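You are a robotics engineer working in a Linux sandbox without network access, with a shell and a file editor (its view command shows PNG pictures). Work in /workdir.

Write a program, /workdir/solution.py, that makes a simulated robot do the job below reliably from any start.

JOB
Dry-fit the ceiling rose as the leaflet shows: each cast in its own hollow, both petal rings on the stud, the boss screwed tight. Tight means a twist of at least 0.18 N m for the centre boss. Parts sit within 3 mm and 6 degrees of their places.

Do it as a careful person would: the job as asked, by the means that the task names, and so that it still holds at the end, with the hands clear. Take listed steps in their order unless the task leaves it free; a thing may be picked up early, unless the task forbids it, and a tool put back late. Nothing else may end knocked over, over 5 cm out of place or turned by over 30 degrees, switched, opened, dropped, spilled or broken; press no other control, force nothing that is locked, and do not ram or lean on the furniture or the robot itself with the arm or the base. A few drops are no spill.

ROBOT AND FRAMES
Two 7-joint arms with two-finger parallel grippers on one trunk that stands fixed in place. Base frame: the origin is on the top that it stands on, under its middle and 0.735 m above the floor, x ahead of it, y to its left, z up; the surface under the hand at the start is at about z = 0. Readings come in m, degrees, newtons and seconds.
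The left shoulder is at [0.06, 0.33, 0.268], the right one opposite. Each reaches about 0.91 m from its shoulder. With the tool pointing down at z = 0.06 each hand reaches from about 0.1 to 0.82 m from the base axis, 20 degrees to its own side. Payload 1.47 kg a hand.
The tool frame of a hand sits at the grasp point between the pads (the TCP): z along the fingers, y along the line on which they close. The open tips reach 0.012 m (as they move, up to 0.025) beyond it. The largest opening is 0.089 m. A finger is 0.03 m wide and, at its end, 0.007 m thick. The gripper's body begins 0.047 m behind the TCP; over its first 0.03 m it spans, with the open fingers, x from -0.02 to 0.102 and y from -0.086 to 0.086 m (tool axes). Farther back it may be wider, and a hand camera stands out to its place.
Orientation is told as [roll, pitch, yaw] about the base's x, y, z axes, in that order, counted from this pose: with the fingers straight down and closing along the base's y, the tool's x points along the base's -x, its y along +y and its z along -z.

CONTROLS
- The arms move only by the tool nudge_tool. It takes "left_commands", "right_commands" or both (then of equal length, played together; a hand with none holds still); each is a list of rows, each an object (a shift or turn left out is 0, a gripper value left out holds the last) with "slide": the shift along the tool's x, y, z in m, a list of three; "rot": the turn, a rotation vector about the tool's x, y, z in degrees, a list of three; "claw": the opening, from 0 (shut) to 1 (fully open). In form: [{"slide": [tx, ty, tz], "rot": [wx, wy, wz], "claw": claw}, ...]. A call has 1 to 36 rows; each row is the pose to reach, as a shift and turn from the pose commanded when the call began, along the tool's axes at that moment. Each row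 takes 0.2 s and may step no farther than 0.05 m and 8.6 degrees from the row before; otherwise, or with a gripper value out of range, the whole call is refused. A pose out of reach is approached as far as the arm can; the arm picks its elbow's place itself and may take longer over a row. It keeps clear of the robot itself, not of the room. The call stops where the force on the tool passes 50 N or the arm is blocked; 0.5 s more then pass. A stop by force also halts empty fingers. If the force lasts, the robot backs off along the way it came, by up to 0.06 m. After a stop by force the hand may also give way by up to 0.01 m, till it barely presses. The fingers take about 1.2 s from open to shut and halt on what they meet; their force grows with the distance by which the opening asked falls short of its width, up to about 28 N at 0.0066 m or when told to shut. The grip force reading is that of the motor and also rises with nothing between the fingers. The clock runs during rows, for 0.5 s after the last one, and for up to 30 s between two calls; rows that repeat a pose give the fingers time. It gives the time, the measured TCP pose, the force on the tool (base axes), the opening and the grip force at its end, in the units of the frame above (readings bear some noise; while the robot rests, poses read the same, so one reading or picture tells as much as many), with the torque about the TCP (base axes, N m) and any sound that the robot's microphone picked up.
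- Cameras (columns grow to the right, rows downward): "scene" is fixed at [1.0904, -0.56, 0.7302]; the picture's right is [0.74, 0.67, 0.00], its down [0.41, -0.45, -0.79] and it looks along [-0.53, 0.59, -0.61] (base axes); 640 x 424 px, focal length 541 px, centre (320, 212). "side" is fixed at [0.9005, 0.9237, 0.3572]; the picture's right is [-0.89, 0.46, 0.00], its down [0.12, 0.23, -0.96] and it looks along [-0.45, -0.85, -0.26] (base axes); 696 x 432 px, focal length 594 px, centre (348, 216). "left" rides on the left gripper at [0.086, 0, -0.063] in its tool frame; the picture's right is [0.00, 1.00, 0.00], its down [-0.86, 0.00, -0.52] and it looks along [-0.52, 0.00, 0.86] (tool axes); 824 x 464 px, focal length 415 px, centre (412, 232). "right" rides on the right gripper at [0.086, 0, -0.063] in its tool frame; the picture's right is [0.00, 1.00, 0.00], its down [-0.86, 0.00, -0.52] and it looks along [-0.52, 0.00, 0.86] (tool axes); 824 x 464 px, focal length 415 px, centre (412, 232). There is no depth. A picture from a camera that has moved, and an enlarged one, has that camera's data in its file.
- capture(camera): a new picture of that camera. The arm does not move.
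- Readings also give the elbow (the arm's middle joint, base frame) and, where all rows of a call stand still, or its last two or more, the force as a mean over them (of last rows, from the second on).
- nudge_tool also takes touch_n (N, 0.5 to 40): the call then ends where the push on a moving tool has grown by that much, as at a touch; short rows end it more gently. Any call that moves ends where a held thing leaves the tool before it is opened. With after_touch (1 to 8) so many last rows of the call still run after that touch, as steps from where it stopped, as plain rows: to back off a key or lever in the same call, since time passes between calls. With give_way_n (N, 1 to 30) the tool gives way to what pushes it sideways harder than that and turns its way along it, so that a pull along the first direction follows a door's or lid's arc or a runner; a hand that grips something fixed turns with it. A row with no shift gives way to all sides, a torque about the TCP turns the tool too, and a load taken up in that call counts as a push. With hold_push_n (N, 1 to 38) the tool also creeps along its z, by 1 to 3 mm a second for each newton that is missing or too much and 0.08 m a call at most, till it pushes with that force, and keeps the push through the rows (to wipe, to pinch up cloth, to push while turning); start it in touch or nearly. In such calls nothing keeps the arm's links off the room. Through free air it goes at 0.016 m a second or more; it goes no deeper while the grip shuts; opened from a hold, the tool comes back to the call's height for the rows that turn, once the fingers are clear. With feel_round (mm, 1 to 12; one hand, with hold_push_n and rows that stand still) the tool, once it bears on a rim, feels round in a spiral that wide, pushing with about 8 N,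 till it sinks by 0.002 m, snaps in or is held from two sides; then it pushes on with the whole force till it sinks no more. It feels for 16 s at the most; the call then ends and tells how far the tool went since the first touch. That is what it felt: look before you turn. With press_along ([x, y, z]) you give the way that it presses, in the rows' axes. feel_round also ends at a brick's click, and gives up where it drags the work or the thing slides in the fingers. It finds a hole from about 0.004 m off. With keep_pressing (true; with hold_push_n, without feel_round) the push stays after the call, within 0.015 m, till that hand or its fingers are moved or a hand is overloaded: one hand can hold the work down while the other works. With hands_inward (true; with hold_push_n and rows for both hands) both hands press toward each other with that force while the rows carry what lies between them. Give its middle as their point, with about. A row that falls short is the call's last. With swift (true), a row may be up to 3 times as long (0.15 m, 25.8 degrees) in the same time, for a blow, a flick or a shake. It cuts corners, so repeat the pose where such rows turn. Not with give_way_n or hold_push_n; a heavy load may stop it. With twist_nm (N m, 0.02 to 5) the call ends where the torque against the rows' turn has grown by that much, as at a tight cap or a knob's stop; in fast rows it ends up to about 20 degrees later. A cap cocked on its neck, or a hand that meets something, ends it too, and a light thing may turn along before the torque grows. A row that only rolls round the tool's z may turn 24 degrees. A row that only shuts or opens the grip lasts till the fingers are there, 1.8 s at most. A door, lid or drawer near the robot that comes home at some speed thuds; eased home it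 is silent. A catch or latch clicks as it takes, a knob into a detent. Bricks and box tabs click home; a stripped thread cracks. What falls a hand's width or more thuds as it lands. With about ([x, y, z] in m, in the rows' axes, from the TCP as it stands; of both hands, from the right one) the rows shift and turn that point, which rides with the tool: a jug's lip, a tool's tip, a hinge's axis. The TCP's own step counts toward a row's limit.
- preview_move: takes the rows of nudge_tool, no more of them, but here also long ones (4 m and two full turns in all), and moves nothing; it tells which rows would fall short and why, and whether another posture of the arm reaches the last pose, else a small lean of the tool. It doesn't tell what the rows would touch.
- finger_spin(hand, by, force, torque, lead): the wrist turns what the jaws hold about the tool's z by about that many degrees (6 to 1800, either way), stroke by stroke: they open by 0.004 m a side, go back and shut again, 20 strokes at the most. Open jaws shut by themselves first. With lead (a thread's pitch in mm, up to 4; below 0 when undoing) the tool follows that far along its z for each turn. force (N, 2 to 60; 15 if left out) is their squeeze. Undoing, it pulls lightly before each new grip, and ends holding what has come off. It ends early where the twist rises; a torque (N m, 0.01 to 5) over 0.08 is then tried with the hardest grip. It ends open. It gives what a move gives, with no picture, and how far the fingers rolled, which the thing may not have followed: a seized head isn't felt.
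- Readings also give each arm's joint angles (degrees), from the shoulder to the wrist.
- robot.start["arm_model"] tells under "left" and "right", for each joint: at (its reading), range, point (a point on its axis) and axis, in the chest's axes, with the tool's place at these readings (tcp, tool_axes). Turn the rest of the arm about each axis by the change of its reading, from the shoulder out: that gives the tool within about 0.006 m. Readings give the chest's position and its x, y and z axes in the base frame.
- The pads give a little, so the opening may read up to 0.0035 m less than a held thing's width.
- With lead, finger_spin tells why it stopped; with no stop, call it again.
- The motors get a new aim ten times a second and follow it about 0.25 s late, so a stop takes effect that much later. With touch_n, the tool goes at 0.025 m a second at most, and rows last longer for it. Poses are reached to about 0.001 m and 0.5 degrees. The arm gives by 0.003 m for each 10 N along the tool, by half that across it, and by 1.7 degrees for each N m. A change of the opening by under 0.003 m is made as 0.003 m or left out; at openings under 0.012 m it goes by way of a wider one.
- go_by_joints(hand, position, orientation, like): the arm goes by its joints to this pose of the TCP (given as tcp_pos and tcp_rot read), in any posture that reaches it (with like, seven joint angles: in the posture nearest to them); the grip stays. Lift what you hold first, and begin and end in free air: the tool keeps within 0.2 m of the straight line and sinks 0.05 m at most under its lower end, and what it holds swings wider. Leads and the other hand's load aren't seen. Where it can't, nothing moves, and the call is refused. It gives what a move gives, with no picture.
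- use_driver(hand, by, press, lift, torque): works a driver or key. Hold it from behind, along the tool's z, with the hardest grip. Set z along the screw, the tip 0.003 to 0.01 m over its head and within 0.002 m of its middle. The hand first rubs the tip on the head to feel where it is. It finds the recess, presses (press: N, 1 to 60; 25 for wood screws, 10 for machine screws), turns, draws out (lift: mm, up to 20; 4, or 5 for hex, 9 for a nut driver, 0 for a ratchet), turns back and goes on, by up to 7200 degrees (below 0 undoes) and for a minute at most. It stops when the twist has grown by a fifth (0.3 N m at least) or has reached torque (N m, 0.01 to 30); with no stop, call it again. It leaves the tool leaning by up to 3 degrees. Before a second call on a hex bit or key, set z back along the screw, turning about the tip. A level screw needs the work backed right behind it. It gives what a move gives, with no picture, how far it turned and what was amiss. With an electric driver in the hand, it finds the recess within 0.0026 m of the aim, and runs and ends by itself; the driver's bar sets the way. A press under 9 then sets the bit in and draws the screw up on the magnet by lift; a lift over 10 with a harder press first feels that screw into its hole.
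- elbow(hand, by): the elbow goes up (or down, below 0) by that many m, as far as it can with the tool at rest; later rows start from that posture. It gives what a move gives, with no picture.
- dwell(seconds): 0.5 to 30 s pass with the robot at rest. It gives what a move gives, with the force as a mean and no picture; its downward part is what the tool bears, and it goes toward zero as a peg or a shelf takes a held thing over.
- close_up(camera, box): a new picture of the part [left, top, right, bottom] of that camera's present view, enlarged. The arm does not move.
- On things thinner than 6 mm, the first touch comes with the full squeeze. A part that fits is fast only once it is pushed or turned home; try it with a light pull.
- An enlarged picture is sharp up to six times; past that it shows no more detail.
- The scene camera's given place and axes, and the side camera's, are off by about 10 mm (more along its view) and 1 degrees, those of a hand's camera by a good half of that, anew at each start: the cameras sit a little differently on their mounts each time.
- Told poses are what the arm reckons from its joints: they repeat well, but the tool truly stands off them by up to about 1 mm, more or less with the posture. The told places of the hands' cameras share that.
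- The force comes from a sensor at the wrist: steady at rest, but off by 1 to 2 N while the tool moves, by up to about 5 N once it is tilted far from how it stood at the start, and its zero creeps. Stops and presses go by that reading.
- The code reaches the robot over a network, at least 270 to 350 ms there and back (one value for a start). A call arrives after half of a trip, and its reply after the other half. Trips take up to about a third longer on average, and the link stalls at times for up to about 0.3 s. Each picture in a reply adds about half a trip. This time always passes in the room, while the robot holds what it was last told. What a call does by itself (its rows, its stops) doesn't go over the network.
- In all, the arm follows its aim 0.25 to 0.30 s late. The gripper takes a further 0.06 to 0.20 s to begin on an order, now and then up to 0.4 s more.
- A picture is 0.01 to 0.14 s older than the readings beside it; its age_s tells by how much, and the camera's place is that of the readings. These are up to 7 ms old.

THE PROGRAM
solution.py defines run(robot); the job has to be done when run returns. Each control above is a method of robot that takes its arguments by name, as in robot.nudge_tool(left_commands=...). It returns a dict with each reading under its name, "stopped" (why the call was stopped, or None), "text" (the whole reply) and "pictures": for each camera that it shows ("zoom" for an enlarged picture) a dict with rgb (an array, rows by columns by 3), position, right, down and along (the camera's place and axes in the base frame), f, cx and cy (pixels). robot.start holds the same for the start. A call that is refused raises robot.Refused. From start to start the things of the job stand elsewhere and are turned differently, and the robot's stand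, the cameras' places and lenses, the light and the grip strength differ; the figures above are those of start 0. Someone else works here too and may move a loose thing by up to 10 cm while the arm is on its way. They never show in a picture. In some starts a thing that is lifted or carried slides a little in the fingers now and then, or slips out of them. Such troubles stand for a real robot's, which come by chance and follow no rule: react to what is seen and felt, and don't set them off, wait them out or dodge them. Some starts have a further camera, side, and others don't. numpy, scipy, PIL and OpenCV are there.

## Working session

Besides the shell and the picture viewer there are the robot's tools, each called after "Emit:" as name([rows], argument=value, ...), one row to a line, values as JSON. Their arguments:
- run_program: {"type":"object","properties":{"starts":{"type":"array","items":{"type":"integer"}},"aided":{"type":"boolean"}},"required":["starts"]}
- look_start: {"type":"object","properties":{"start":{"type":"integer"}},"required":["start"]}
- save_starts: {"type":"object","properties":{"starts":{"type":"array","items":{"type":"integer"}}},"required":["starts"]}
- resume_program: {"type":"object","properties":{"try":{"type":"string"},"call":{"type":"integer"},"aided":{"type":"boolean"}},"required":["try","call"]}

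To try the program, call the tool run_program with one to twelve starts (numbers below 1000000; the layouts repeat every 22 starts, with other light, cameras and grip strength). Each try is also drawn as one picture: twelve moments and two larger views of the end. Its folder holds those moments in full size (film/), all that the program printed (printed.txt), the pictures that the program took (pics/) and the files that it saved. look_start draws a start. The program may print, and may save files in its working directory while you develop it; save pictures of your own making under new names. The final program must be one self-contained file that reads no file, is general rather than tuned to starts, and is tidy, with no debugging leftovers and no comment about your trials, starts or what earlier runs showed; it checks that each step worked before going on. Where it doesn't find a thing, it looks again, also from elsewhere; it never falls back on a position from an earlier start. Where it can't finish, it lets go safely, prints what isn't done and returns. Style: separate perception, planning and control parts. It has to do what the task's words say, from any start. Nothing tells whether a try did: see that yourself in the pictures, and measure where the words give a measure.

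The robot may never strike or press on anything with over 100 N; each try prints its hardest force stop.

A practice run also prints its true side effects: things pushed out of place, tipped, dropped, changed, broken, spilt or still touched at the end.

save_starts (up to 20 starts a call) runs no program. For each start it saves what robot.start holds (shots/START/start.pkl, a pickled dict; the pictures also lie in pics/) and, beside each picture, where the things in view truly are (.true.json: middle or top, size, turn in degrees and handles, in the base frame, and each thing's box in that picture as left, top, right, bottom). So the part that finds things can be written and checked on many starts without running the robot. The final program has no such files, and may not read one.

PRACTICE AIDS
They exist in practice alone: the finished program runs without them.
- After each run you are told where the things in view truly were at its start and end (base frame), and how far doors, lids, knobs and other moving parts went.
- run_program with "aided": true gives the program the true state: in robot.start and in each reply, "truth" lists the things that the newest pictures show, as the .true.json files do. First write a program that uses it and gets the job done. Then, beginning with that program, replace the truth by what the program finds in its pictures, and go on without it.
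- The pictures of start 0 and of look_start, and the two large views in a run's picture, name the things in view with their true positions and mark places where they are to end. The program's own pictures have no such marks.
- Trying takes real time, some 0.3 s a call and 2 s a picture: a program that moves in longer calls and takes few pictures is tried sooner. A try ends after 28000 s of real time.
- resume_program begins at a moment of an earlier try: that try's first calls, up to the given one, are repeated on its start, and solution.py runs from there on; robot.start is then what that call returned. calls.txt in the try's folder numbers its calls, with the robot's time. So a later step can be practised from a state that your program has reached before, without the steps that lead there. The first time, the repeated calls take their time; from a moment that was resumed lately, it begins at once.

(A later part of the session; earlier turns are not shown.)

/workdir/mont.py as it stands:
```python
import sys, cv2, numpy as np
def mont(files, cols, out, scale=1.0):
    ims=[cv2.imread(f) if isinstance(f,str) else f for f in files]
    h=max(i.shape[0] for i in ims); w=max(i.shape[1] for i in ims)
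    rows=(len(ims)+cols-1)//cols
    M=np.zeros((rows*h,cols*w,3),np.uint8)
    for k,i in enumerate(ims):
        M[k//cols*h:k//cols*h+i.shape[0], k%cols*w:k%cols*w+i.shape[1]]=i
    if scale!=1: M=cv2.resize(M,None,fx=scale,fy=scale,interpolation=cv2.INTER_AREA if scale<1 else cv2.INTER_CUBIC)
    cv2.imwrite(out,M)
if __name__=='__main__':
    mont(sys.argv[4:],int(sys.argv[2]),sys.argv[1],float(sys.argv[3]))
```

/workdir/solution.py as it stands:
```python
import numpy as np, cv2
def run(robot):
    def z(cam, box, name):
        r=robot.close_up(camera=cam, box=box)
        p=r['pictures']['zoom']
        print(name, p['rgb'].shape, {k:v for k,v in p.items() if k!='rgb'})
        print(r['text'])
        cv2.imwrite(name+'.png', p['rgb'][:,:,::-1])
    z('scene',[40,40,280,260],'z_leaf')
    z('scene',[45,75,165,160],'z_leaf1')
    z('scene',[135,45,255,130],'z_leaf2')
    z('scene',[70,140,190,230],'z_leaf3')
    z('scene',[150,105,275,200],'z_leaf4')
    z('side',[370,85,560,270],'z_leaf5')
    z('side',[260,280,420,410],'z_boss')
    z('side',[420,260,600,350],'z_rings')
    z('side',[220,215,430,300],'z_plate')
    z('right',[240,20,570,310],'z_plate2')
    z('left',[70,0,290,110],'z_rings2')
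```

Emit:
run_program(starts=[0], aided=true)

```text
start 0: the program ran to its end; ended at 6 s after 11 calls; force stops 0; side effects: none; picture: runs/003_start0/film.png
truly, at the start (base frame, m): broad leaf cast middle [0.6, 0.265, 0.019], turned -177.0 degrees; slim leaf cast middle [0.6, 0.402, 0.019], turned 177.0 degrees; flower cast middle [0.687, -0.177, 0.016], turned 166.0 degrees; beaded border cast middle [0.615, -0.234, 0.019], turned -178.0 degrees; broad leaf cast middle [0.6, 0.34, 0.019], turned 176.0 degrees; slim leaf cast middle [0.301, 0.421, 0.01], turned 97.0 degrees; flower cast middle [0.426, -0.334, 0.019], turned -93.0 degrees; beaded border cast middle [0.547, -0.235, 0.019], turned 179.0 degrees; broad leaf cast middle [0.49, 0.265, 0.019], turned 178.0 degrees; slim leaf cast middle [0.5, 0.402, 0.019], turned -176.0 degrees; flower cast middle [0.352, -0.322, 0.019], turned 99.0 degrees; beaded border cast middle [0.489, -0.33, 0.019], turned 175.0 degrees; broad leaf cast middle [0.49, 0.34, 0.019], turned -175.0 degrees; slim leaf cast middle [0.666, 0.266, 0.019], turned -102.0 degrees; flower cast middle [0.43, -0.394, 0.019], turned -76.0 degrees; beaded border cast middle [0.386, -0.166, 0.019], turned -100.0 degrees
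truly, at the end (base frame, m): broad leaf cast middle [0.6, 0.265, 0.019], turned -177.0 degrees; slim leaf cast middle [0.6, 0.402, 0.019], turned 177.0 degrees; flower cast middle [0.687, -0.177, 0.016], turned 166.0 degrees; beaded border cast middle [0.615, -0.234, 0.019], turned -178.0 degrees; broad leaf cast middle [0.6, 0.34, 0.019], turned 176.0 degrees; slim leaf cast middle [0.301, 0.421, 0.01], turned 97.0 degrees; flower cast middle [0.426, -0.334, 0.019], turned -93.0 degrees; beaded border cast middle [0.547, -0.235, 0.019], turned 179.0 degrees; broad leaf cast middle [0.49, 0.265, 0.019], turned 178.0 degrees; slim leaf cast middle [0.5, 0.402, 0.019], turned -176.0 degrees; flower cast middle [0.352, -0.322, 0.019], turned 99.0 degrees; beaded border cast middle [0.489, -0.33, 0.019], turned 175.0 degrees; broad leaf cast middle [0.49, 0.34, 0.019], turned -175.0 degrees; slim leaf cast middle [0.666, 0.266, 0.019], turned -102.0 degrees; flower cast middle [0.43, -0.394, 0.019], turned -76.0 degrees; beaded border cast middle [0.386, -0.166, 0.019], turned -100.0 degrees
99 times; it has an f, cx and cy of its own
z_leaf3 (424, 640, 3) {'position': array([ 1.0904, -0.56  ,  0.7302]), 'right': array([0.7443, 0.6678, 0.    ]), 'down': array([ 0.4061, -0.4526, -0.7939]), 'along': array([-0.5301,  0.5909, -0.6081]), 'f': 2547.4, 'cx': 1215.1, 'cy': 339.2, 'age_s': 0.05}
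4.71 times; it has an f, cx and cy of its own
z_leaf4 (424, 640, 3) {'position': array([ 1.0904, -0.56  ,  0.7302]), 'right': array([0.7443, 0.6678, 0.    ]), 'down': array([ 0.4061, -0.4526, -0.7939]), 'along': array([-0.5301,  0.5909, -0.6081]), 'f': 2413.3, 'cx': 799.8, 'cy': 477.6, 'age_s': 0.068}
4.46 times; it has an f, cx and cy of its own
z_leaf5 (432, 696, 3) {'position': array([0.9005, 0.9237, 0.3572]), 'right': array([-0.8866,  0.4626,  0.    ]), 'down': array([ 0.1224,  0.2347, -0.9643]), 'along': array([-0.4461, -0.855 , -0.2647]), 'f': 1385.8, 'cx': 74.8, 'cy': 305.9, 'age_s': 0.109}
2.33 times; it has an f, cx and cy of its own
z_boss (432, 696, 3) {'position': array([0.9005, 0.9237, 0.3572]), 'right': array([-0.8866,  0.4626,  0.    ]), 'down': array([ 0.1224,  0.2347, -0.9643]), 'along': array([-0.4461, -0.855 , -0.2647]), 'f': 1972.1, 'cx': 374.6, 'cy': -212.7, 'age_s': 0.088}
3.32 times; it has an f, cx and cy of its own
z_rings (432, 696, 3) {'position': array([0.9005, 0.9237, 0.3572]), 'right': array([-0.8866,  0.4626,  0.    ]), 'down': array([ 0.1224,  0.2347, -0.9643]), 'along': array([-0.4461, -0.855 , -0.2647]), 'f': 2294.7, 'cx': -278.4, 'cy': -128.1, 'age_s': 0.113}
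3.87 times; it has an f, cx and cy of its own
z_plate (432, 696, 3) {'position': array([0.9005, 0.9237, 0.3572]), 'right': array([-0.8866,  0.4626,  0.    ]), 'down': array([ 0.1224,  0.2347, -0.9643]), 'along': array([-0.4461, -0.855 , -0.2647]), 'f': 1966.9, 'cx': 424.2, 'cy': 78.5, 'age_s': 0.065}
3.31 times; it has an f, cx and cy of its own
z_plate2 (464, 824, 3) {'position': array([0.302 , 0.0497, 0.4197]), 'right': array([-5.e-04,  1.e+00, -6.e-04]), 'down': array([8.560e-01, 8.000e-04, 5.171e-01]), 'along': array([ 5.171e-01, -2.000e-04, -8.560e-01]), 'f': 664.0, 'cx': 423.2, 'cy': 339.2, 'age_s': 0.021}
1.60 times; it has an f, cx and cy of its own
z_rings2 (464, 824, 3) {'position': array([0.3297, 0.4869, 0.3491]), 'right': array([-3.e-04,  1.e+00,  0.e+00]), 'down': array([8.557e-01, 3.000e-04, 5.176e-01]), 'along': array([ 5.176e-01,  3.000e-04, -8.557e-01]), 'f': 1554.4, 'cx': 1280.9, 'cy': 868.9, 'age_s': 0.027}
3.75 times; it has an f, cx and cy of its own
```

```bash
cd /workdir; ls -R runs/003_start0 | head -60; cat runs/003_start0/calls.txt; cd runs/003_start0; python3 ../../mont.py ../../view/a.png 2 1.4 z_leaf1.png z_leaf2.png z_leaf3.png z_leaf4.png;  python3 ../../mont.py ../../view/b.png 2 1.1 z_boss.png z_rings.png z_plate.png z_plate2.png z_rings2.png z_leaf5.png
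```

```text
runs/003_start0:
calls.txt
film
film.png
pics
printed.txt
solution.py
z_boss.png
z_leaf.png
z_leaf1.png
z_leaf2.png
z_leaf3.png
z_leaf4.png
z_leaf5.png
z_plate.png
z_plate2.png
z_rings.png
z_rings2.png

runs/003_start0/film:
00_0s.png
01_0s.png
02_0s.png
03_5s.png
04_5s.png
05_5s.png
06_5s.png
07_5s.png
08_5s.png
09_6s.png
10_6s.png
11_6s.png

runs/003_start0/pics:
000_left.json
000_left.png
000_right.json
000_right.png
000_scene.json
000_scene.png
000_side.json
000_side.png
001_zoom.json
001_zoom.png
002_zoom.json
002_zoom.png
003_zoom.json
003_zoom.png
004_zoom.json
004_zoom.png
005_zoom.json
005_zoom.png
006_zoom.json
006_zoom.png
007_zoom.json
007_zoom.png
008_zoom.json
008_zoom.png
009_zoom.json
009_zoom.png
1 0.2 s close_up
2 0.8 s close_up
3 1.3 s close_up
4 1.8 s close_up
5 2.4 s close_up
6 2.9 s close_up
7 3.4 s close_up
8 3.9 s close_up
9 4.5 s close_up
10 4.9 s close_up
11 5.5 s close_up
```

View /workdir/view/a.png

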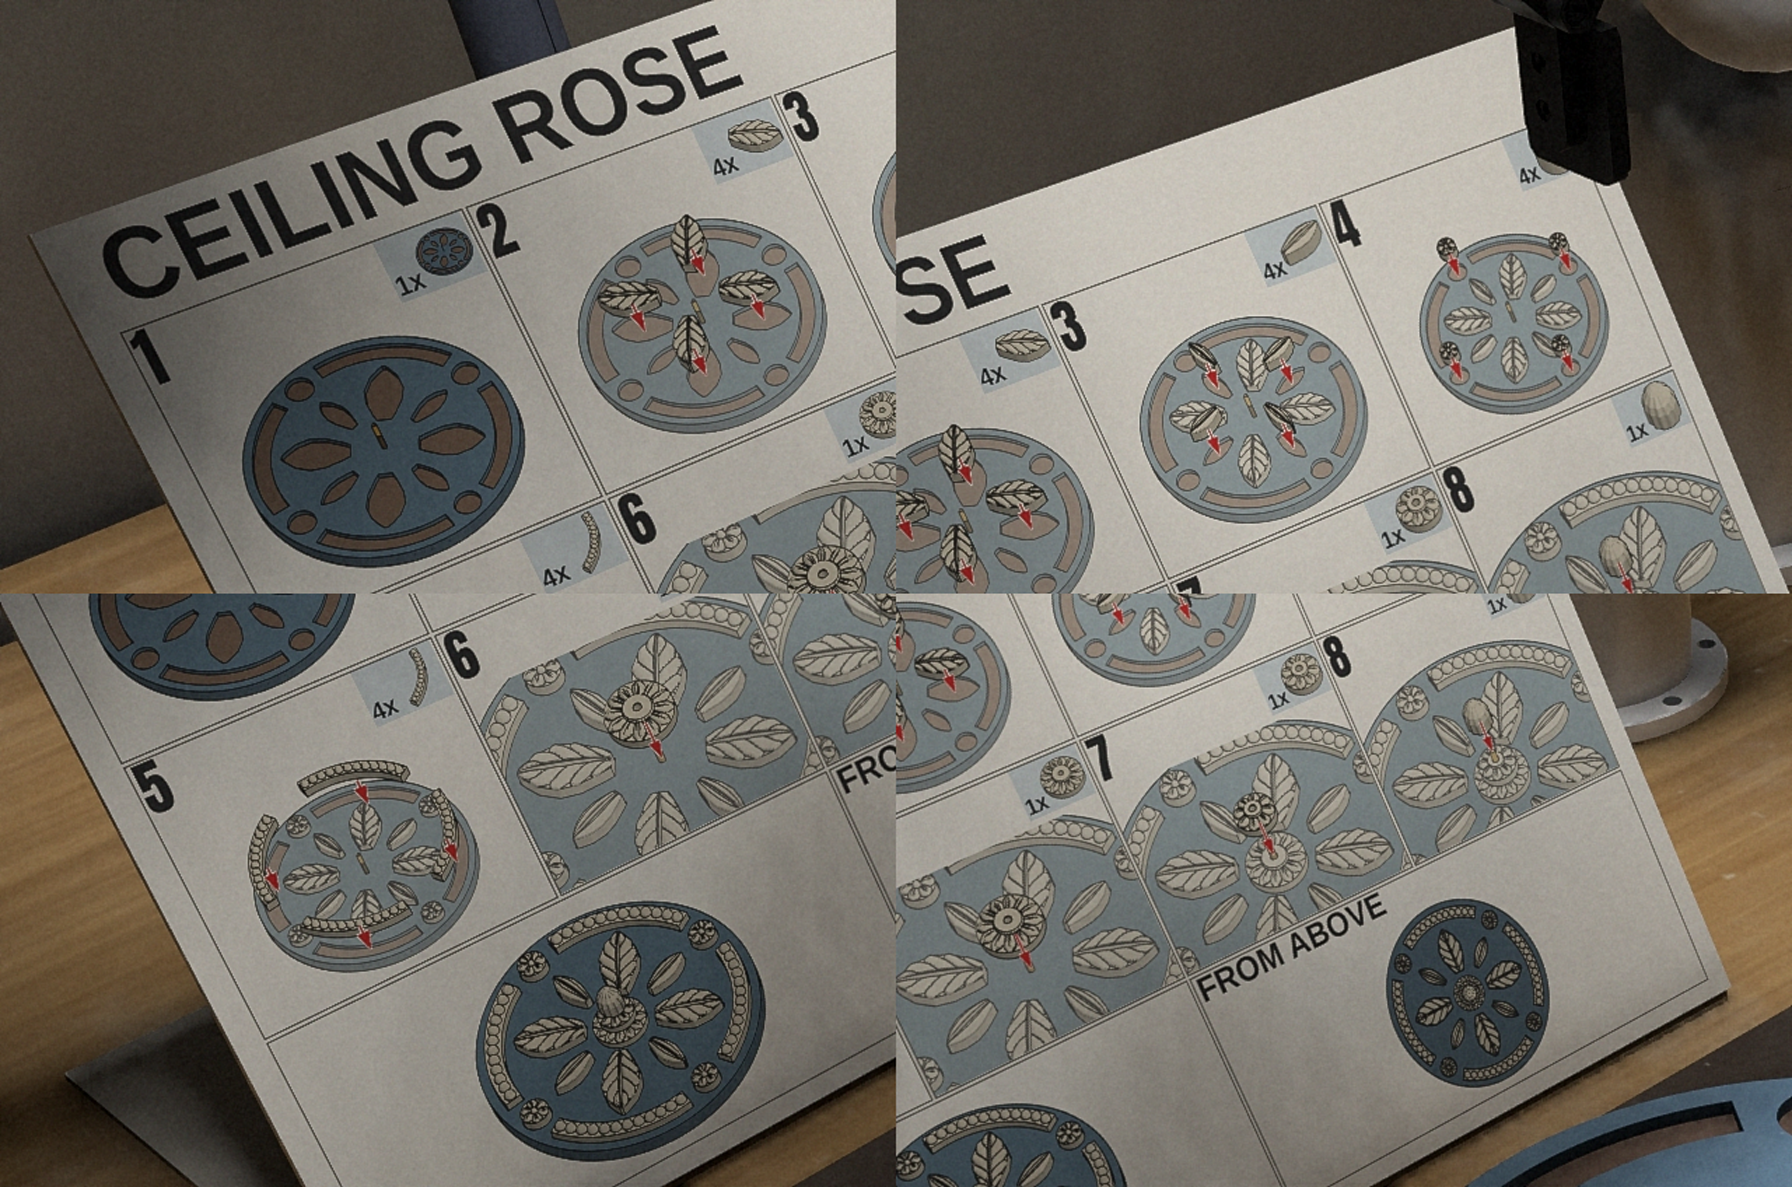

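View /workdir/view/b.png

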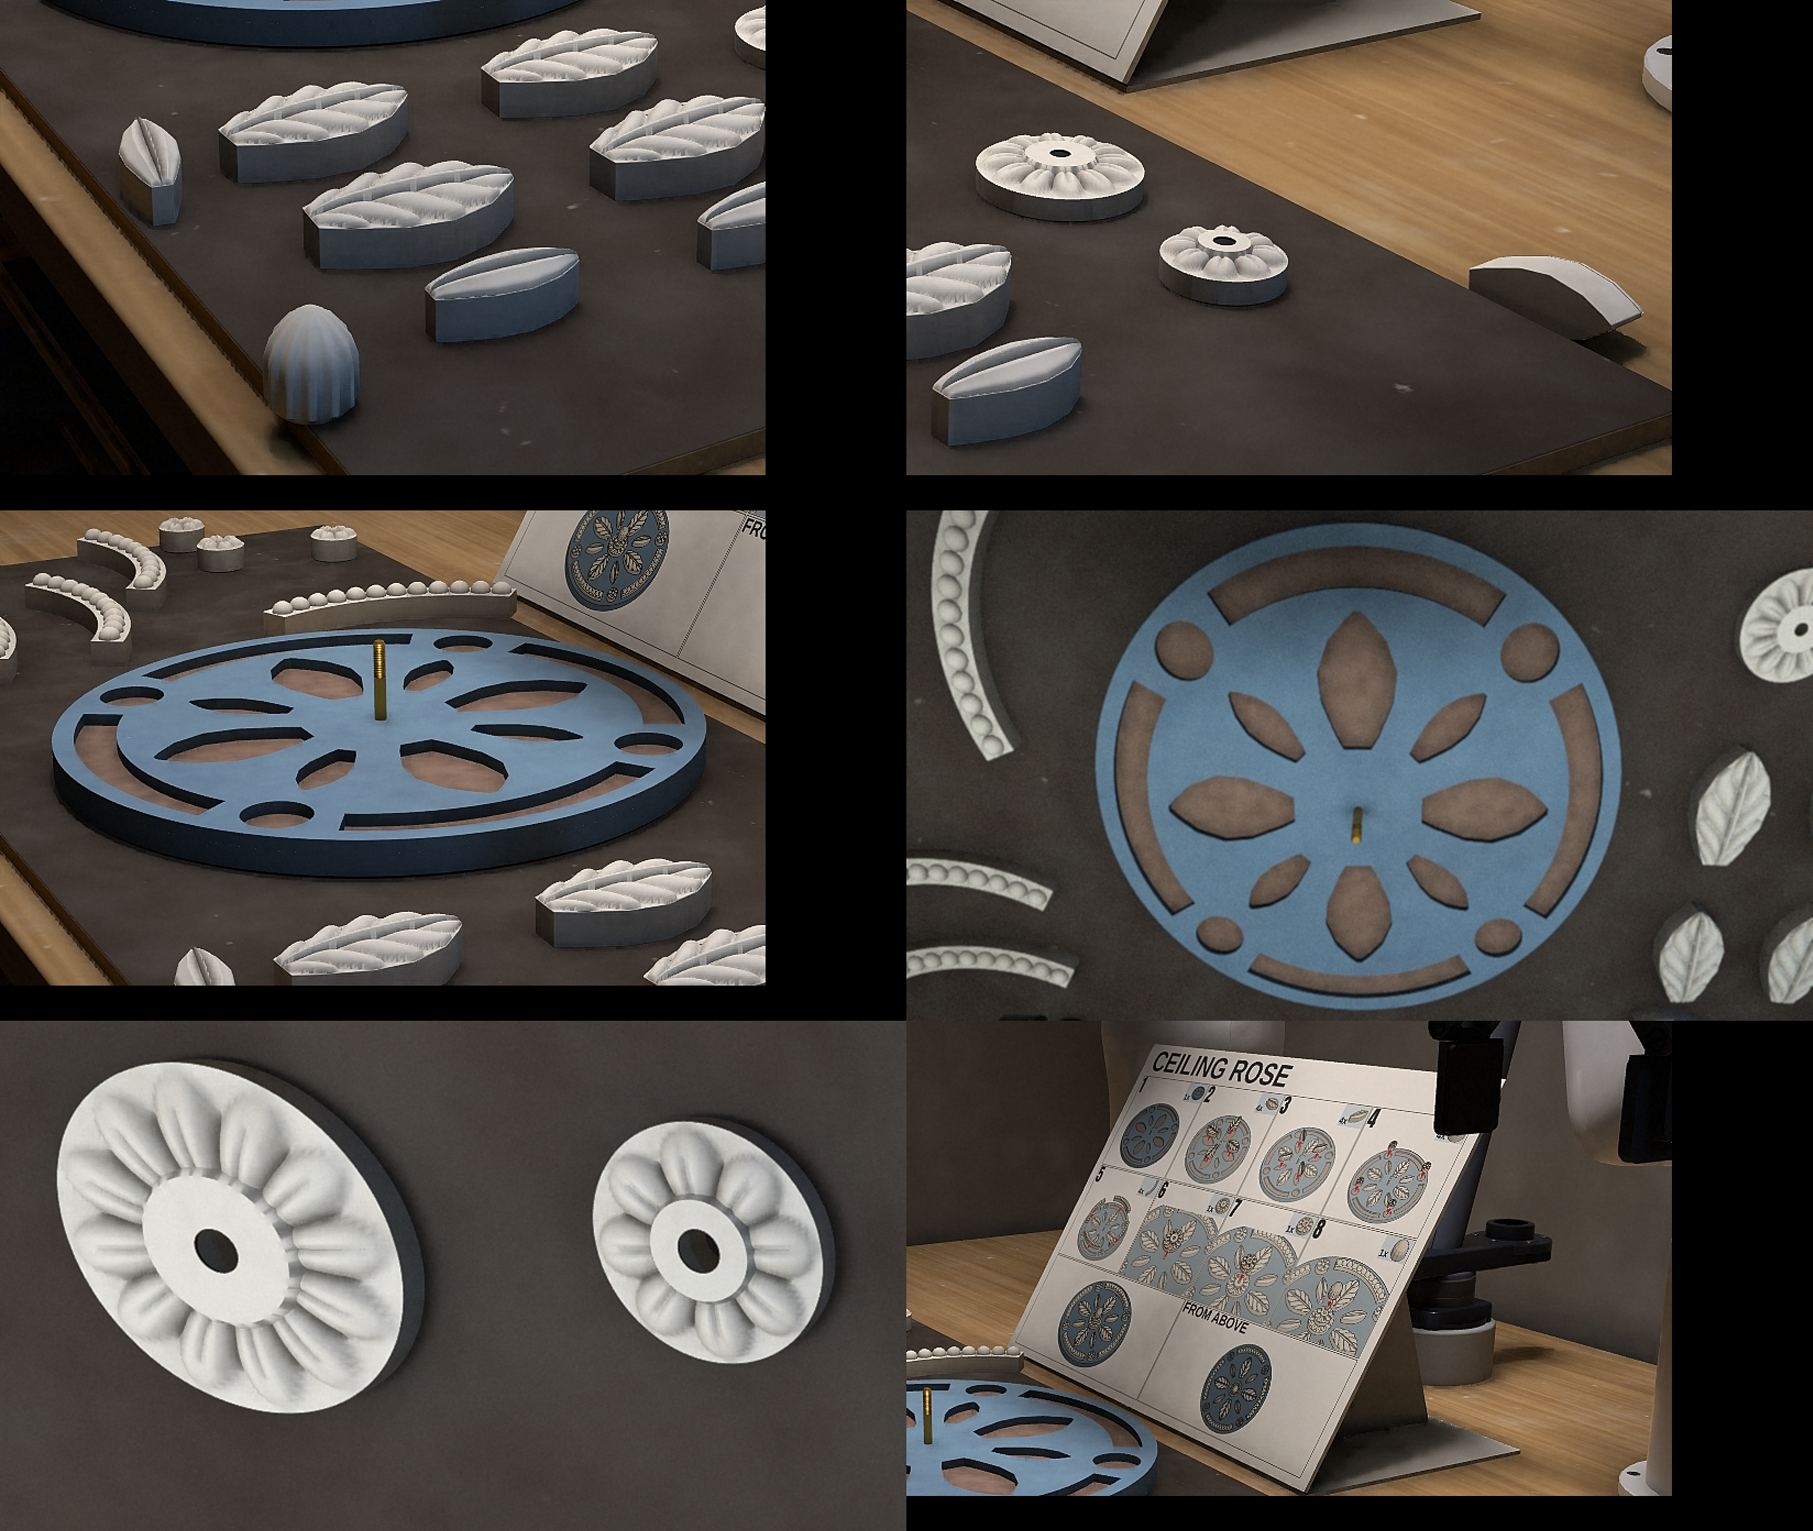

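```bash
cd /workdir; cat > ortho.py <<'E'
import pickle,numpy as np,cv2,json
from mont import mont
def ortho(p,z,x0,x1,y0,y1,res):
    xs=np.arange(x1,x0,-res); ys=np.arange(y1,y0,-res)
    X,Y=np.meshgrid(xs,ys,indexing='ij')
    P=np.stack([X,Y,np.full_like(X,z)],-1)-p['position']
    d=P@p['along']; d=np.where(d>0.01,d,np.nan)
    u=p['f']*(P@p['right'])/d+p['cx']-0.5; v=p['f']*(P@p['down'])/d+p['cy']-0.5
    return cv2.remap(p['rgb'][:,:,::-1].copy(),np.nan_to_num(u,nan=-9).astype('f4'),np.nan_to_num(v,nan=-9).astype('f4'),cv2.INTER_LINEAR)
if __name__=='__main__':
    ims=[]
    for s in range(22):
        d=pickle.load(open(f'shots/{s}/start.pkl','rb'))
        im=ortho(d['pictures']['scene'],0.02,-0.1,0.85,-0.8,0.7,0.0032)
        for y in(.33,-.33): cv2.circle(im,(int((0.7-y)/.0032),int((0.85-.06)/.0032)),15,(0,0,255),1)
        cv2.putText(im,str(s),(5,20),0,0.7,(0,255,255),2)
        ims.append(im)
    mont(ims,4,'view/a.png')
E
python3 ortho.py
```

```text
(no output)
```

View /workdir/view/a.png

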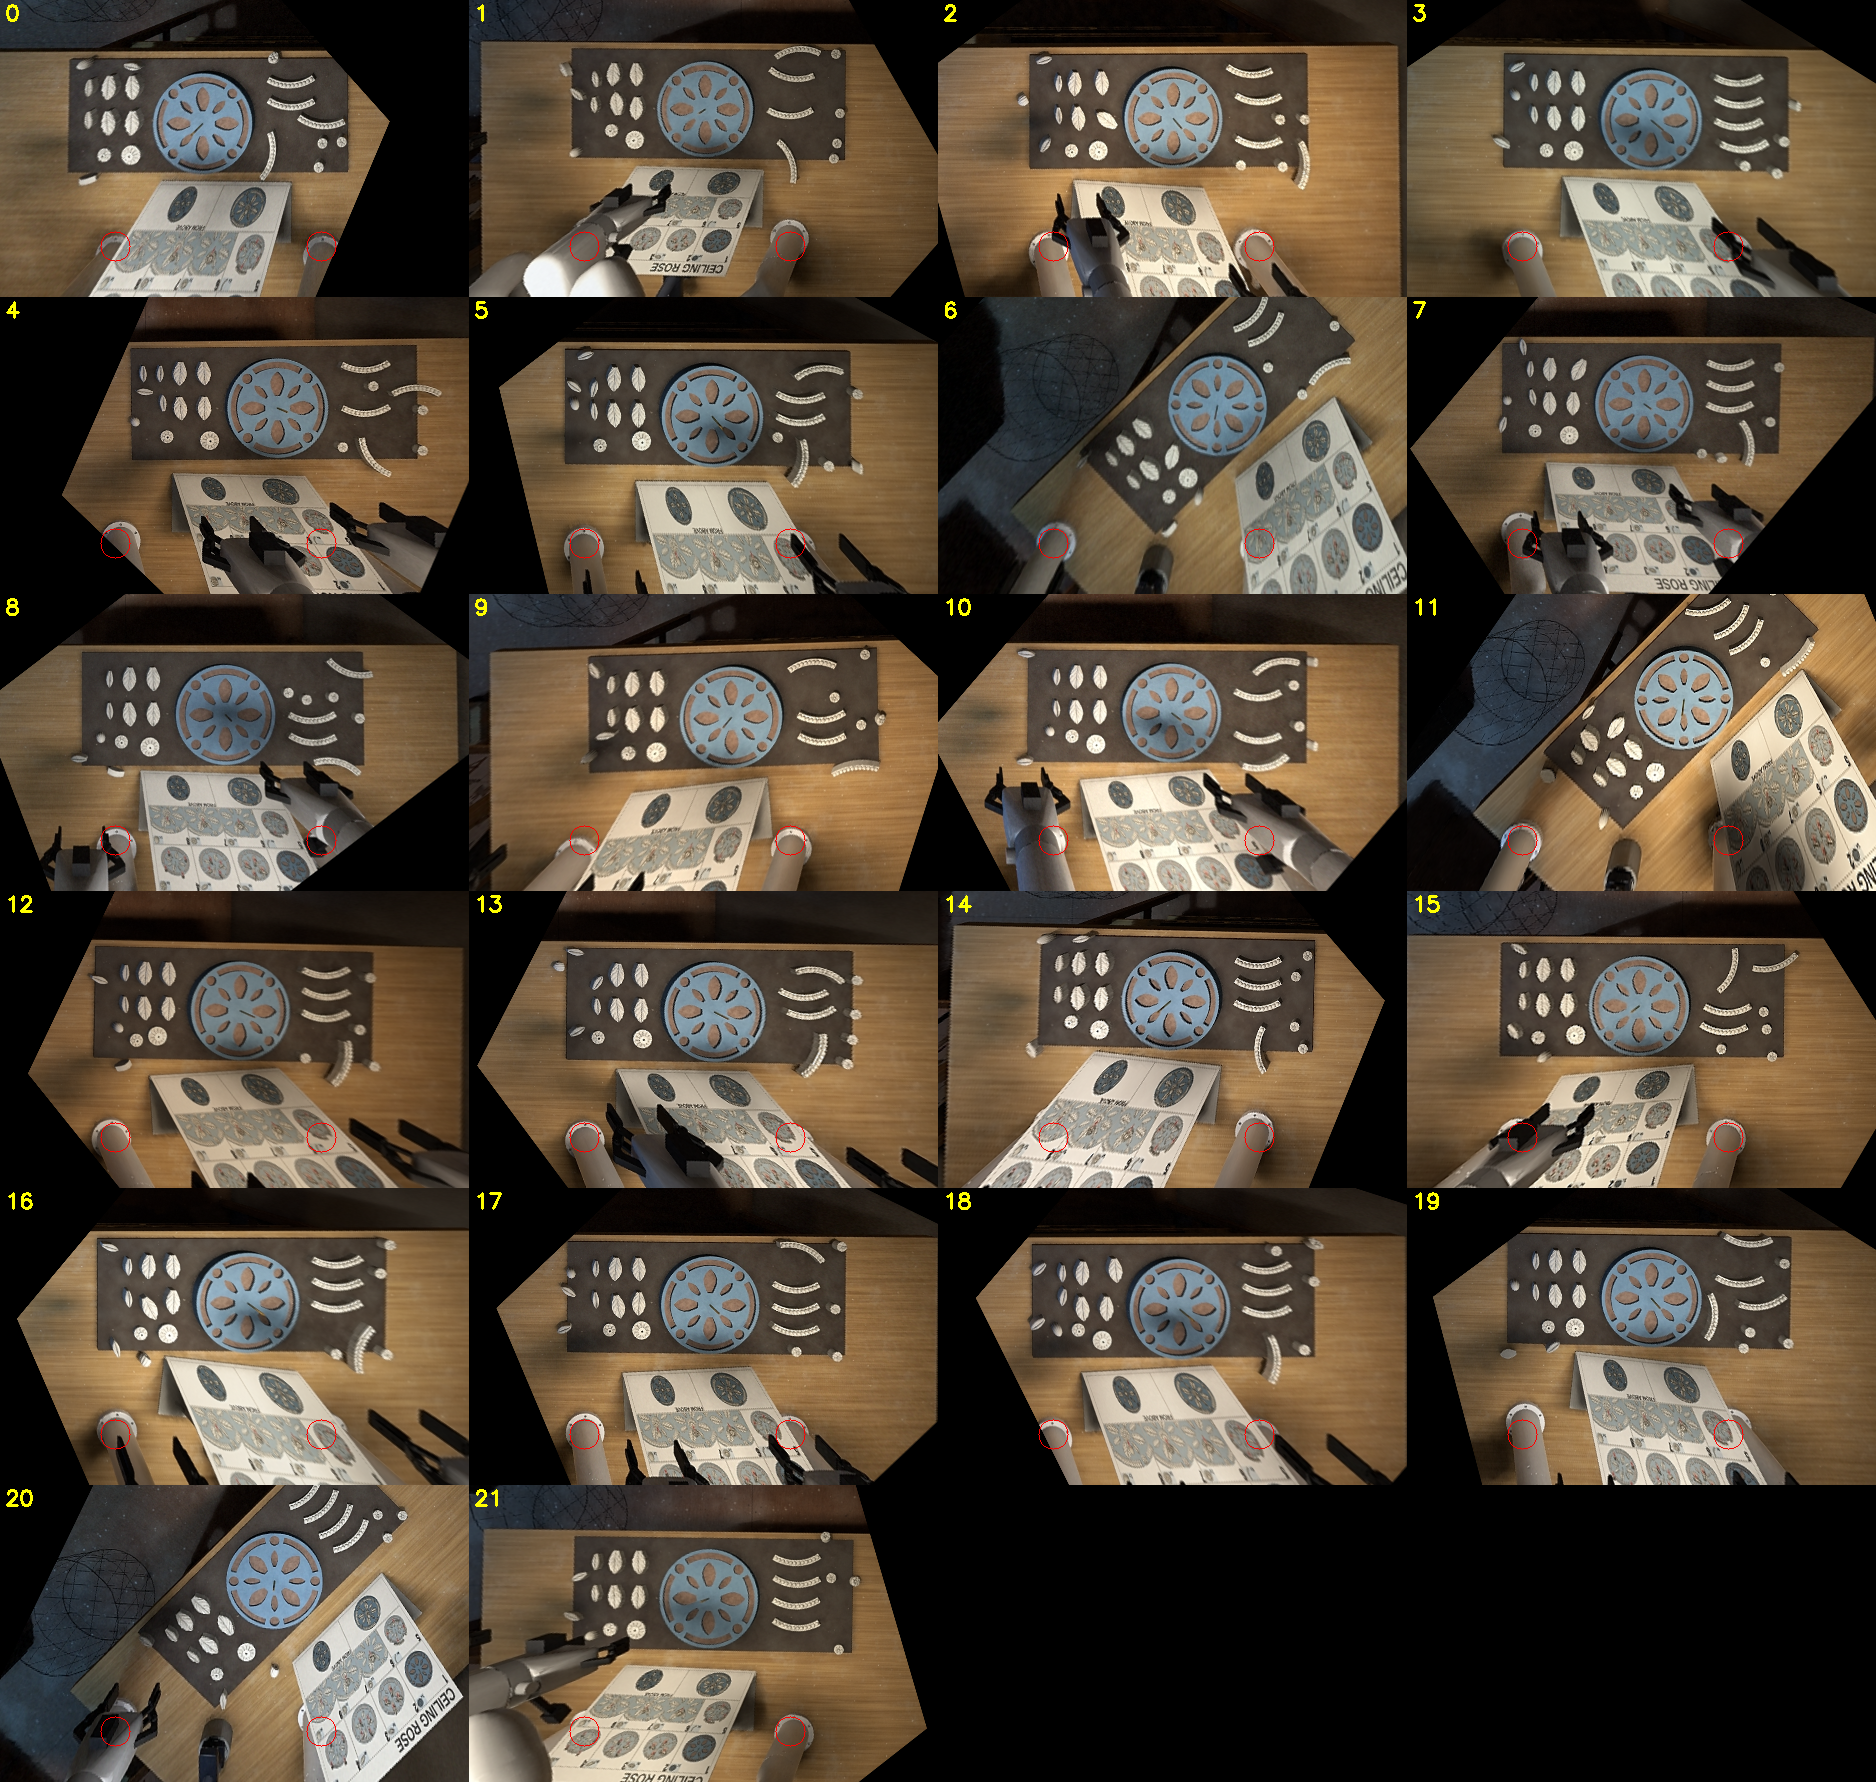

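```bash
cd /workdir; python3 mont.py view/a.png 3 0.8 shots/{6,11,20}/pics/000_scene.png shots/{6,11,20}/pics/000_side.png shots/{6,11,20}/pics/000_left.png shots/{6,11,20}/pics/000_right.png; python3 - <<'E'
import json,glob,pickle,numpy as np
for s in (6,11,20):
    T={}
    for f in glob.glob(f'shots/{s}/pics/*.true.json'):
        for t in json.load(open(f))['things']:
            T[(t['name'],tuple(t['centre']))]=t
    print(s)
    for k,t in sorted(T.items()):
        c=np.array(t['centre'][:2])
        print('  ',t['name'][:6],t['centre'],t['yaw'],t['tilt'],'L %.2f R %.2f'%(np.linalg.norm(c-[.06,.33]),np.linalg.norm(c-[.06,-.33])))
E
```

```text
6
   beaded [0.648, -0.542, 0.019] 32.0 0 L 1.05 R 0.63
   beaded [0.765, -0.345, 0.019] -136.0 0 L 0.98 R 0.71
   beaded [0.813, -0.297, 0.019] -133.0 0 L 0.98 R 0.75
   beaded [0.925, -0.417, 0.019] 136.0 0 L 1.14 R 0.87
   broad  [0.318, 0.021, 0.019] -130.0 0 L 0.40 R 0.44
   broad  [0.363, -0.049, 0.019] 165.0 0 L 0.49 R 0.41
   broad  [0.396, 0.099, 0.019] -139.0 0 L 0.41 R 0.54
   broad  [0.449, 0.046, 0.019] -132.0 0 L 0.48 R 0.54
   flower [0.569, -0.458, 0.019] 44.0 0 L 0.94 R 0.52
   flower [0.651, -0.349, 0.019] 81.0 0 L 0.90 R 0.59
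   flower [0.786, -0.557, 0.019] -74.0 0 L 1.15 R 0.76
   flower [0.919, -0.318, 0.019] 127.0 0 L 1.08 R 0.86
   slim l [0.116, -0.039, 0.01] 126.0 90 L 0.37 R 0.30
   slim l [0.281, 0.072, 0.019] -131.0 0 L 0.34 R 0.46
   slim l [0.339, 0.238, 0.019] 138.0 0 L 0.29 R 0.63
   slim l [0.352, 0.143, 0.019] -138.0 0 L 0.35 R 0.56
11
   beaded [0.647, -0.559, 0.016] -132.0 24 L 1.07 R 0.63
   beaded [0.717, -0.393, 0.019] -134.0 0 L 0.98 R 0.66
   beaded [0.765, -0.345, 0.019] -136.0 0 L 0.98 R 0.71
   beaded [0.813, -0.268, 0.019] -166.0 0 L 0.96 R 0.76
   broad  [0.318, 0.021, 0.019] -130.0 0 L 0.40 R 0.44
   broad  [0.371, -0.032, 0.019] -137.0 0 L 0.48 R 0.43
   broad  [0.404, 0.105, 0.019] -143.0 0 L 0.41 R 0.55
   broad  [0.444, 0.021, 0.019] -37.0 0 L 0.49 R 0.52
   flower [0.641, -0.449, 0.019] -44.0 0 L 0.97 R 0.59
   flower [0.869, -0.473, 0.019] 52.0 0 L 1.14 R 0.82
   flower [0.884, -0.409, 0.019] -105.0 0 L 1.11 R 0.83
   flower [0.925, -0.325, 0.019] 170.0 0 L 1.09 R 0.87
   slim l [0.278, 0.243, 0.011] -114.0 130 L 0.23 R 0.61
   slim l [0.281, 0.072, 0.019] -131.0 0 L 0.34 R 0.46
   slim l [0.352, 0.143, 0.019] -138.0 0 L 0.35 R 0.56
   slim l [0.494, 0.109, 0.019] 138.0 0 L 0.49 R 0.62
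20
   beaded [0.669, -0.441, 0.019] -137.0 0 L 0.98 R 0.62
   beaded [0.717, -0.393, 0.019] -134.0 0 L 0.98 R 0.66
   beaded [0.765, -0.345, 0.019] -136.0 0 L 0.98 R 0.71
   beaded [0.813, -0.297, 0.019] -133.0 0 L 0.98 R 0.75
   broad  [0.318, 0.021, 0.019] -130.0 0 L 0.40 R 0.44
   broad  [0.385, -0.032, 0.019] 34.0 0 L 0.49 R 0.44
   broad  [0.396, 0.099, 0.019] -139.0 0 L 0.41 R 0.54
   broad  [0.449, 0.046, 0.019] -132.0 0 L 0.48 R 0.54
   flower [0.668, -0.556, 0.019] -77.0 0 L 1.07 R 0.65
   flower [0.741, -0.604, 0.019] 5.0 0 L 1.16 R 0.73
   flower [0.743, -0.524, 0.019] -20.0 0 L 1.09 R 0.71
   flower [0.87, -0.443, 0.019] 161.0 0 L 1.12 R 0.82
   slim l [0.136, -0.024, 0.019] 1.0 0 L 0.36 R 0.32
   slim l [0.281, 0.072, 0.019] -131.0 0 L 0.34 R 0.46
   slim l [0.332, 0.226, 0.019] 52.0 0 L 0.29 R 0.62
   slim l [0.352, 0.143, 0.019] -138.0 0 L 0.35 R 0.56
```

View /workdir/view/a.png

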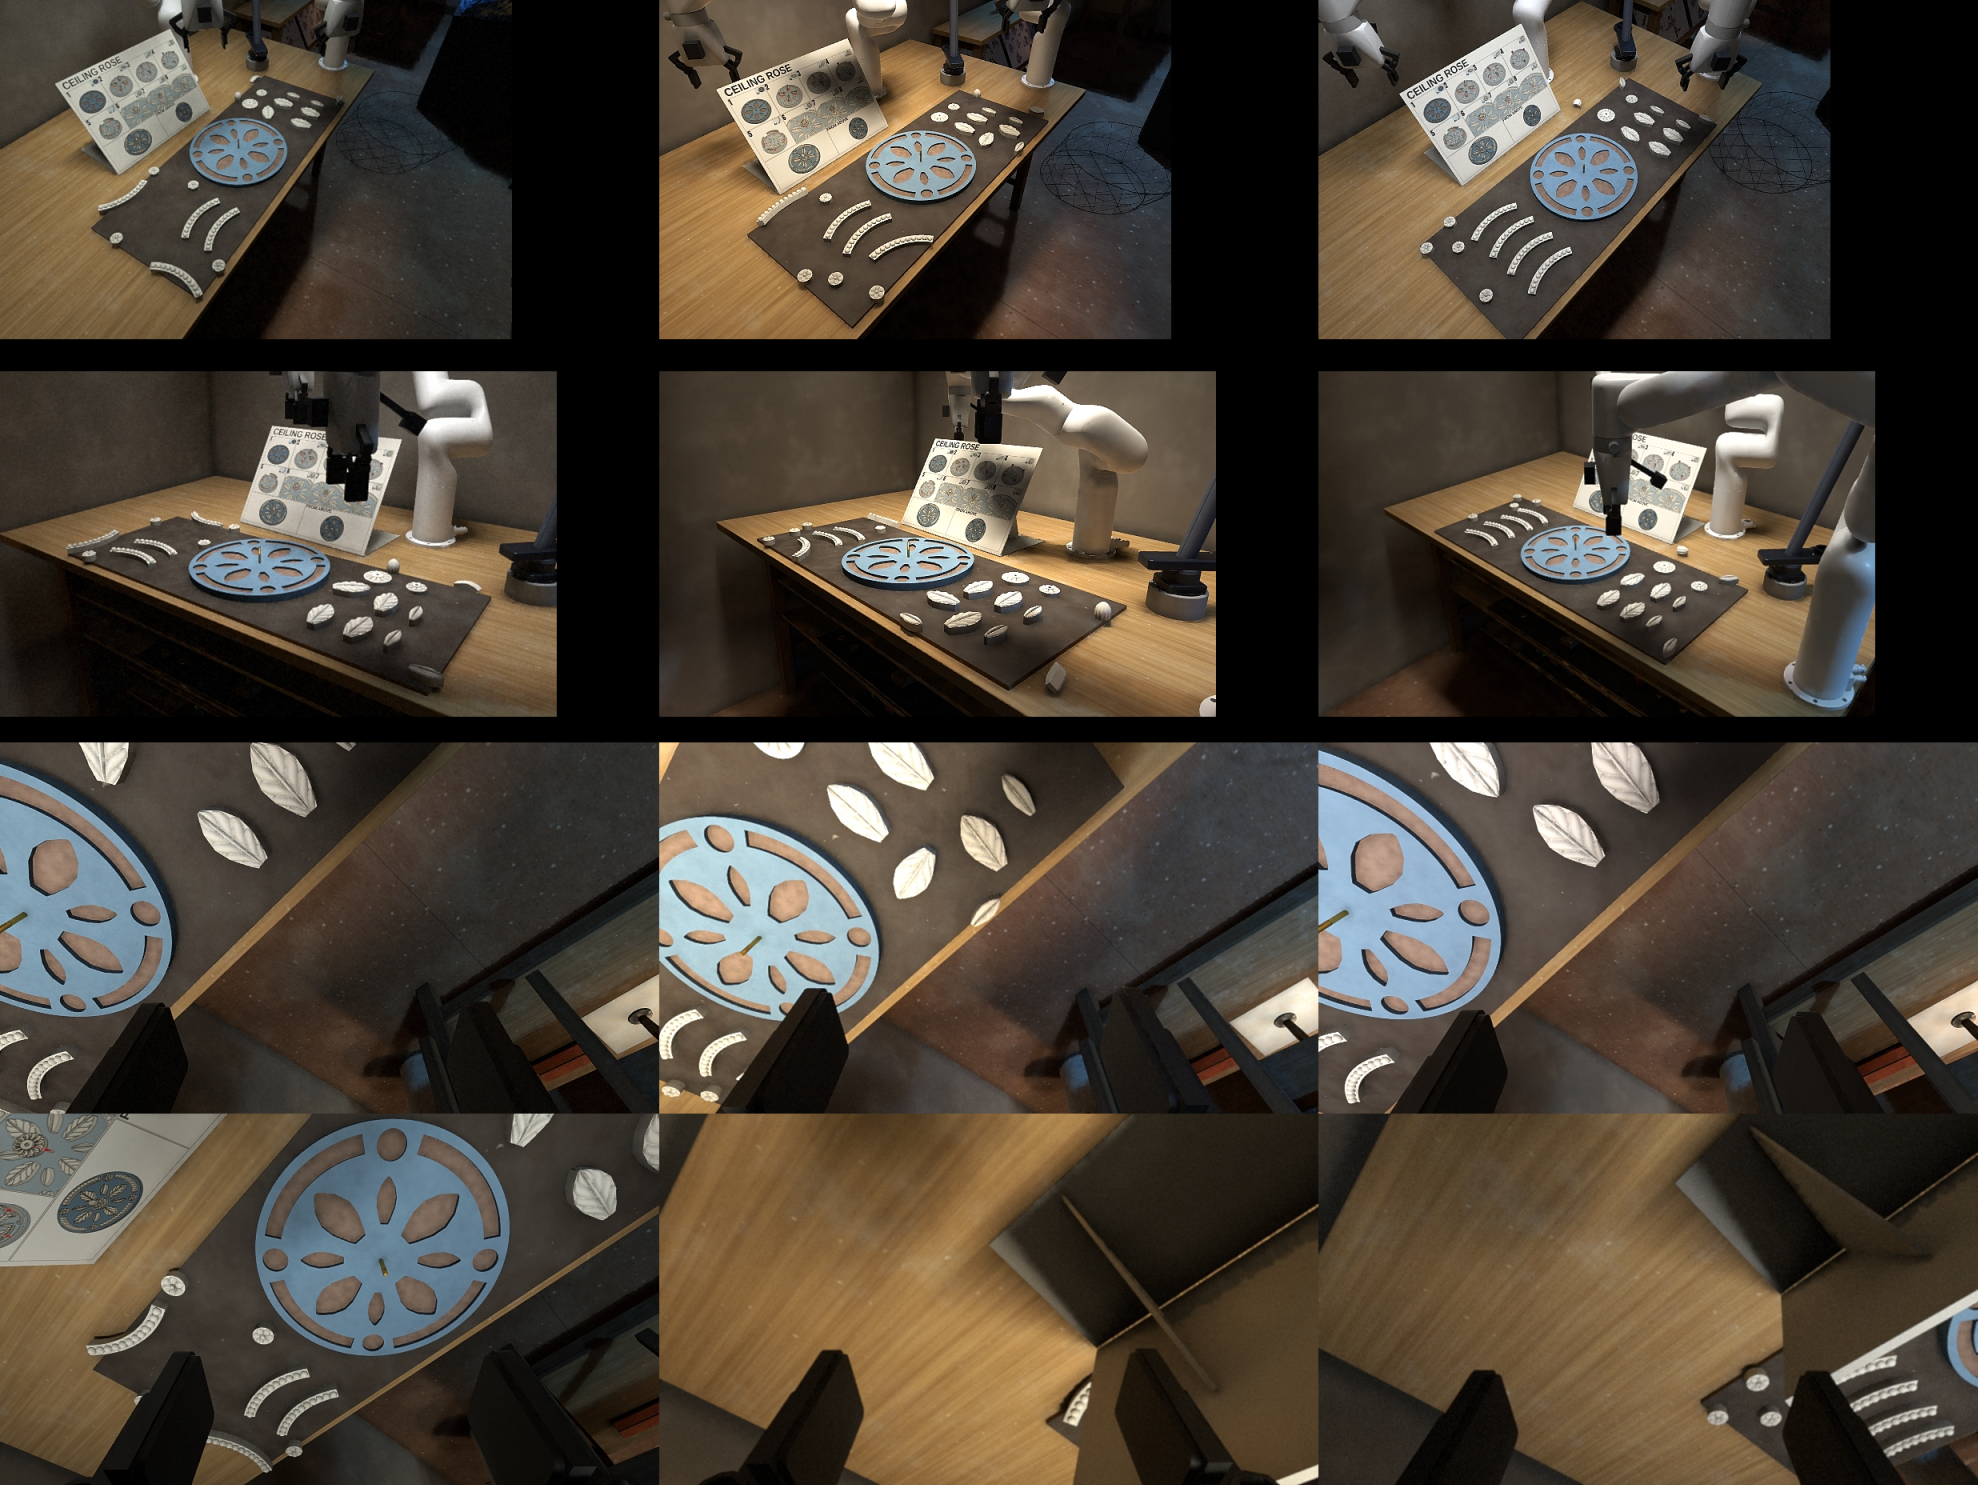

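```bash
cd /workdir; mkdir -p dev; cat > dev/base.py <<'E'
import numpy as np, cv2, pickle, time
from scipy.spatial.transform import Rotation as Rot
R0=np.diag([-1.,1,-1])
def rpy(r,p,y): return Rot.from_euler('xyz',[r,p,y],degrees=True).as_matrix()@R0
class Bot:
    def __init__(s,robot):
        s.r=robot; s.last=robot.start; s.shots=[]
    def pose(s,h): return np.array(s.last[h+'_tcp_pos']), rpy(*s.last[h+'_tcp_rot'])
    def rows(s,h,p,R,claw=None,step=0.035,rstep=7.5):
        p0,Ra=s.pose(h)
        d=Ra.T@(np.array(p)-p0); w=Rot.from_matrix(Ra.T@R).as_rotvec(degrees=True)
        n=int(max(1,np.ceil(np.linalg.norm(d)/step),np.ceil(np.linalg.norm(w)/rstep)))
        rows=[{'slide':(d*k/n).tolist(),'rot':(w*k/n).tolist()} for k in range(1,n+1)]
        rows.append(dict(rows[-1]))
        if claw is not None:
            for r in rows: r['claw']=claw
        return rows
    def move(s,h,p,R,claw=None,**kw):
        t=time.time()
        r=s.r.nudge_tool(**{h+'_commands':s.rows(h,p,R,claw)},**kw); s.last=r
        q,Q=s.pose(h)
        print('move',h,np.round(p,4),'err',np.round((q-p)*1000,1),np.round(Rot.from_matrix(Q@R.T).as_rotvec(degrees=True),2),r['stopped'],r[h+'_joint angles'],r[h+'_elbow'],list(r.get('pictures',{})),'%.1fs'%(time.time()-t))
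        return r
    def cap(s,cam,name,box=None):
        t=time.time()
        r=s.r.capture(camera=cam) if box is None else s.r.close_up(camera=cam,box=[int(b) for b in box])
        p=dict(r['pictures'][cam if box is None else 'zoom']); p['name']=name; p['cam']=cam
        p['state']={k:v for k,v in s.last.items() if k not in('pictures','text','arm_model')}
        s.shots.append(p); print('cap',name,'%.1fs'%(time.time()-t))
        return p
    def look(s,h,pt,dist,yaw,tilt):
        "camera at dist from pt, looking at it; tilt=0 camera vertical, 31 = tool vertical"
        R=rpy(0,31.17-tilt,0); R=Rot.from_euler('z',yaw,degrees=True).as_matrix()@R
        al=R@np.array([-.5176,0,.8557]); p=np.array(pt)-al*dist-R@np.array([.086,0,-.063])
        return s.move(h,p,R)
    def save(s,f='shots.pkl'): pickle.dump(s.shots,open(f,'wb'))
E
cat dev/base.py > solution.py; cat >> solution.py <<'E'
def run(robot):
    b=Bot(robot)
    import os,sys; print(os.getcwd(), os.cpu_count(), [a for a in dir(robot) if a[0]!='_'])
    r=b.move('left',[0.40,0.5,0.3],rpy(0,0,0)); print(r['text']); print(list(r))
    r=robot.preview_move(left_commands=[{'slide':[-0.2,0,0]},{'slide':[-0.6,0,0.1]}]); print(r)
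    r=robot.preview_move(left_commands=[{'rot':[0,0,90]},{'rot':[0,0,170]}]); print(r)
    r=robot.preview_move(left_commands=[{'rot':[0,0,-90]},{'rot':[0,0,-170]}]); print(r)
    c=[0.505,0.05,0.024]
    for k,(d,yaw,tilt) in enumerate([(0.36,0,10),(0.36,45,15),(0.33,90,15),(0.3,90,35),(0.3,135,20),(0.2,45,10),(0.33,-45,20),(0.3,-90,25)]):
        b.look('right',c,d,yaw,tilt)
        p=b.cap('right','plate%d'%k)
    print(robot.capture(camera='right')['text'])
    b.save()
E
```

```text
(no output)
```

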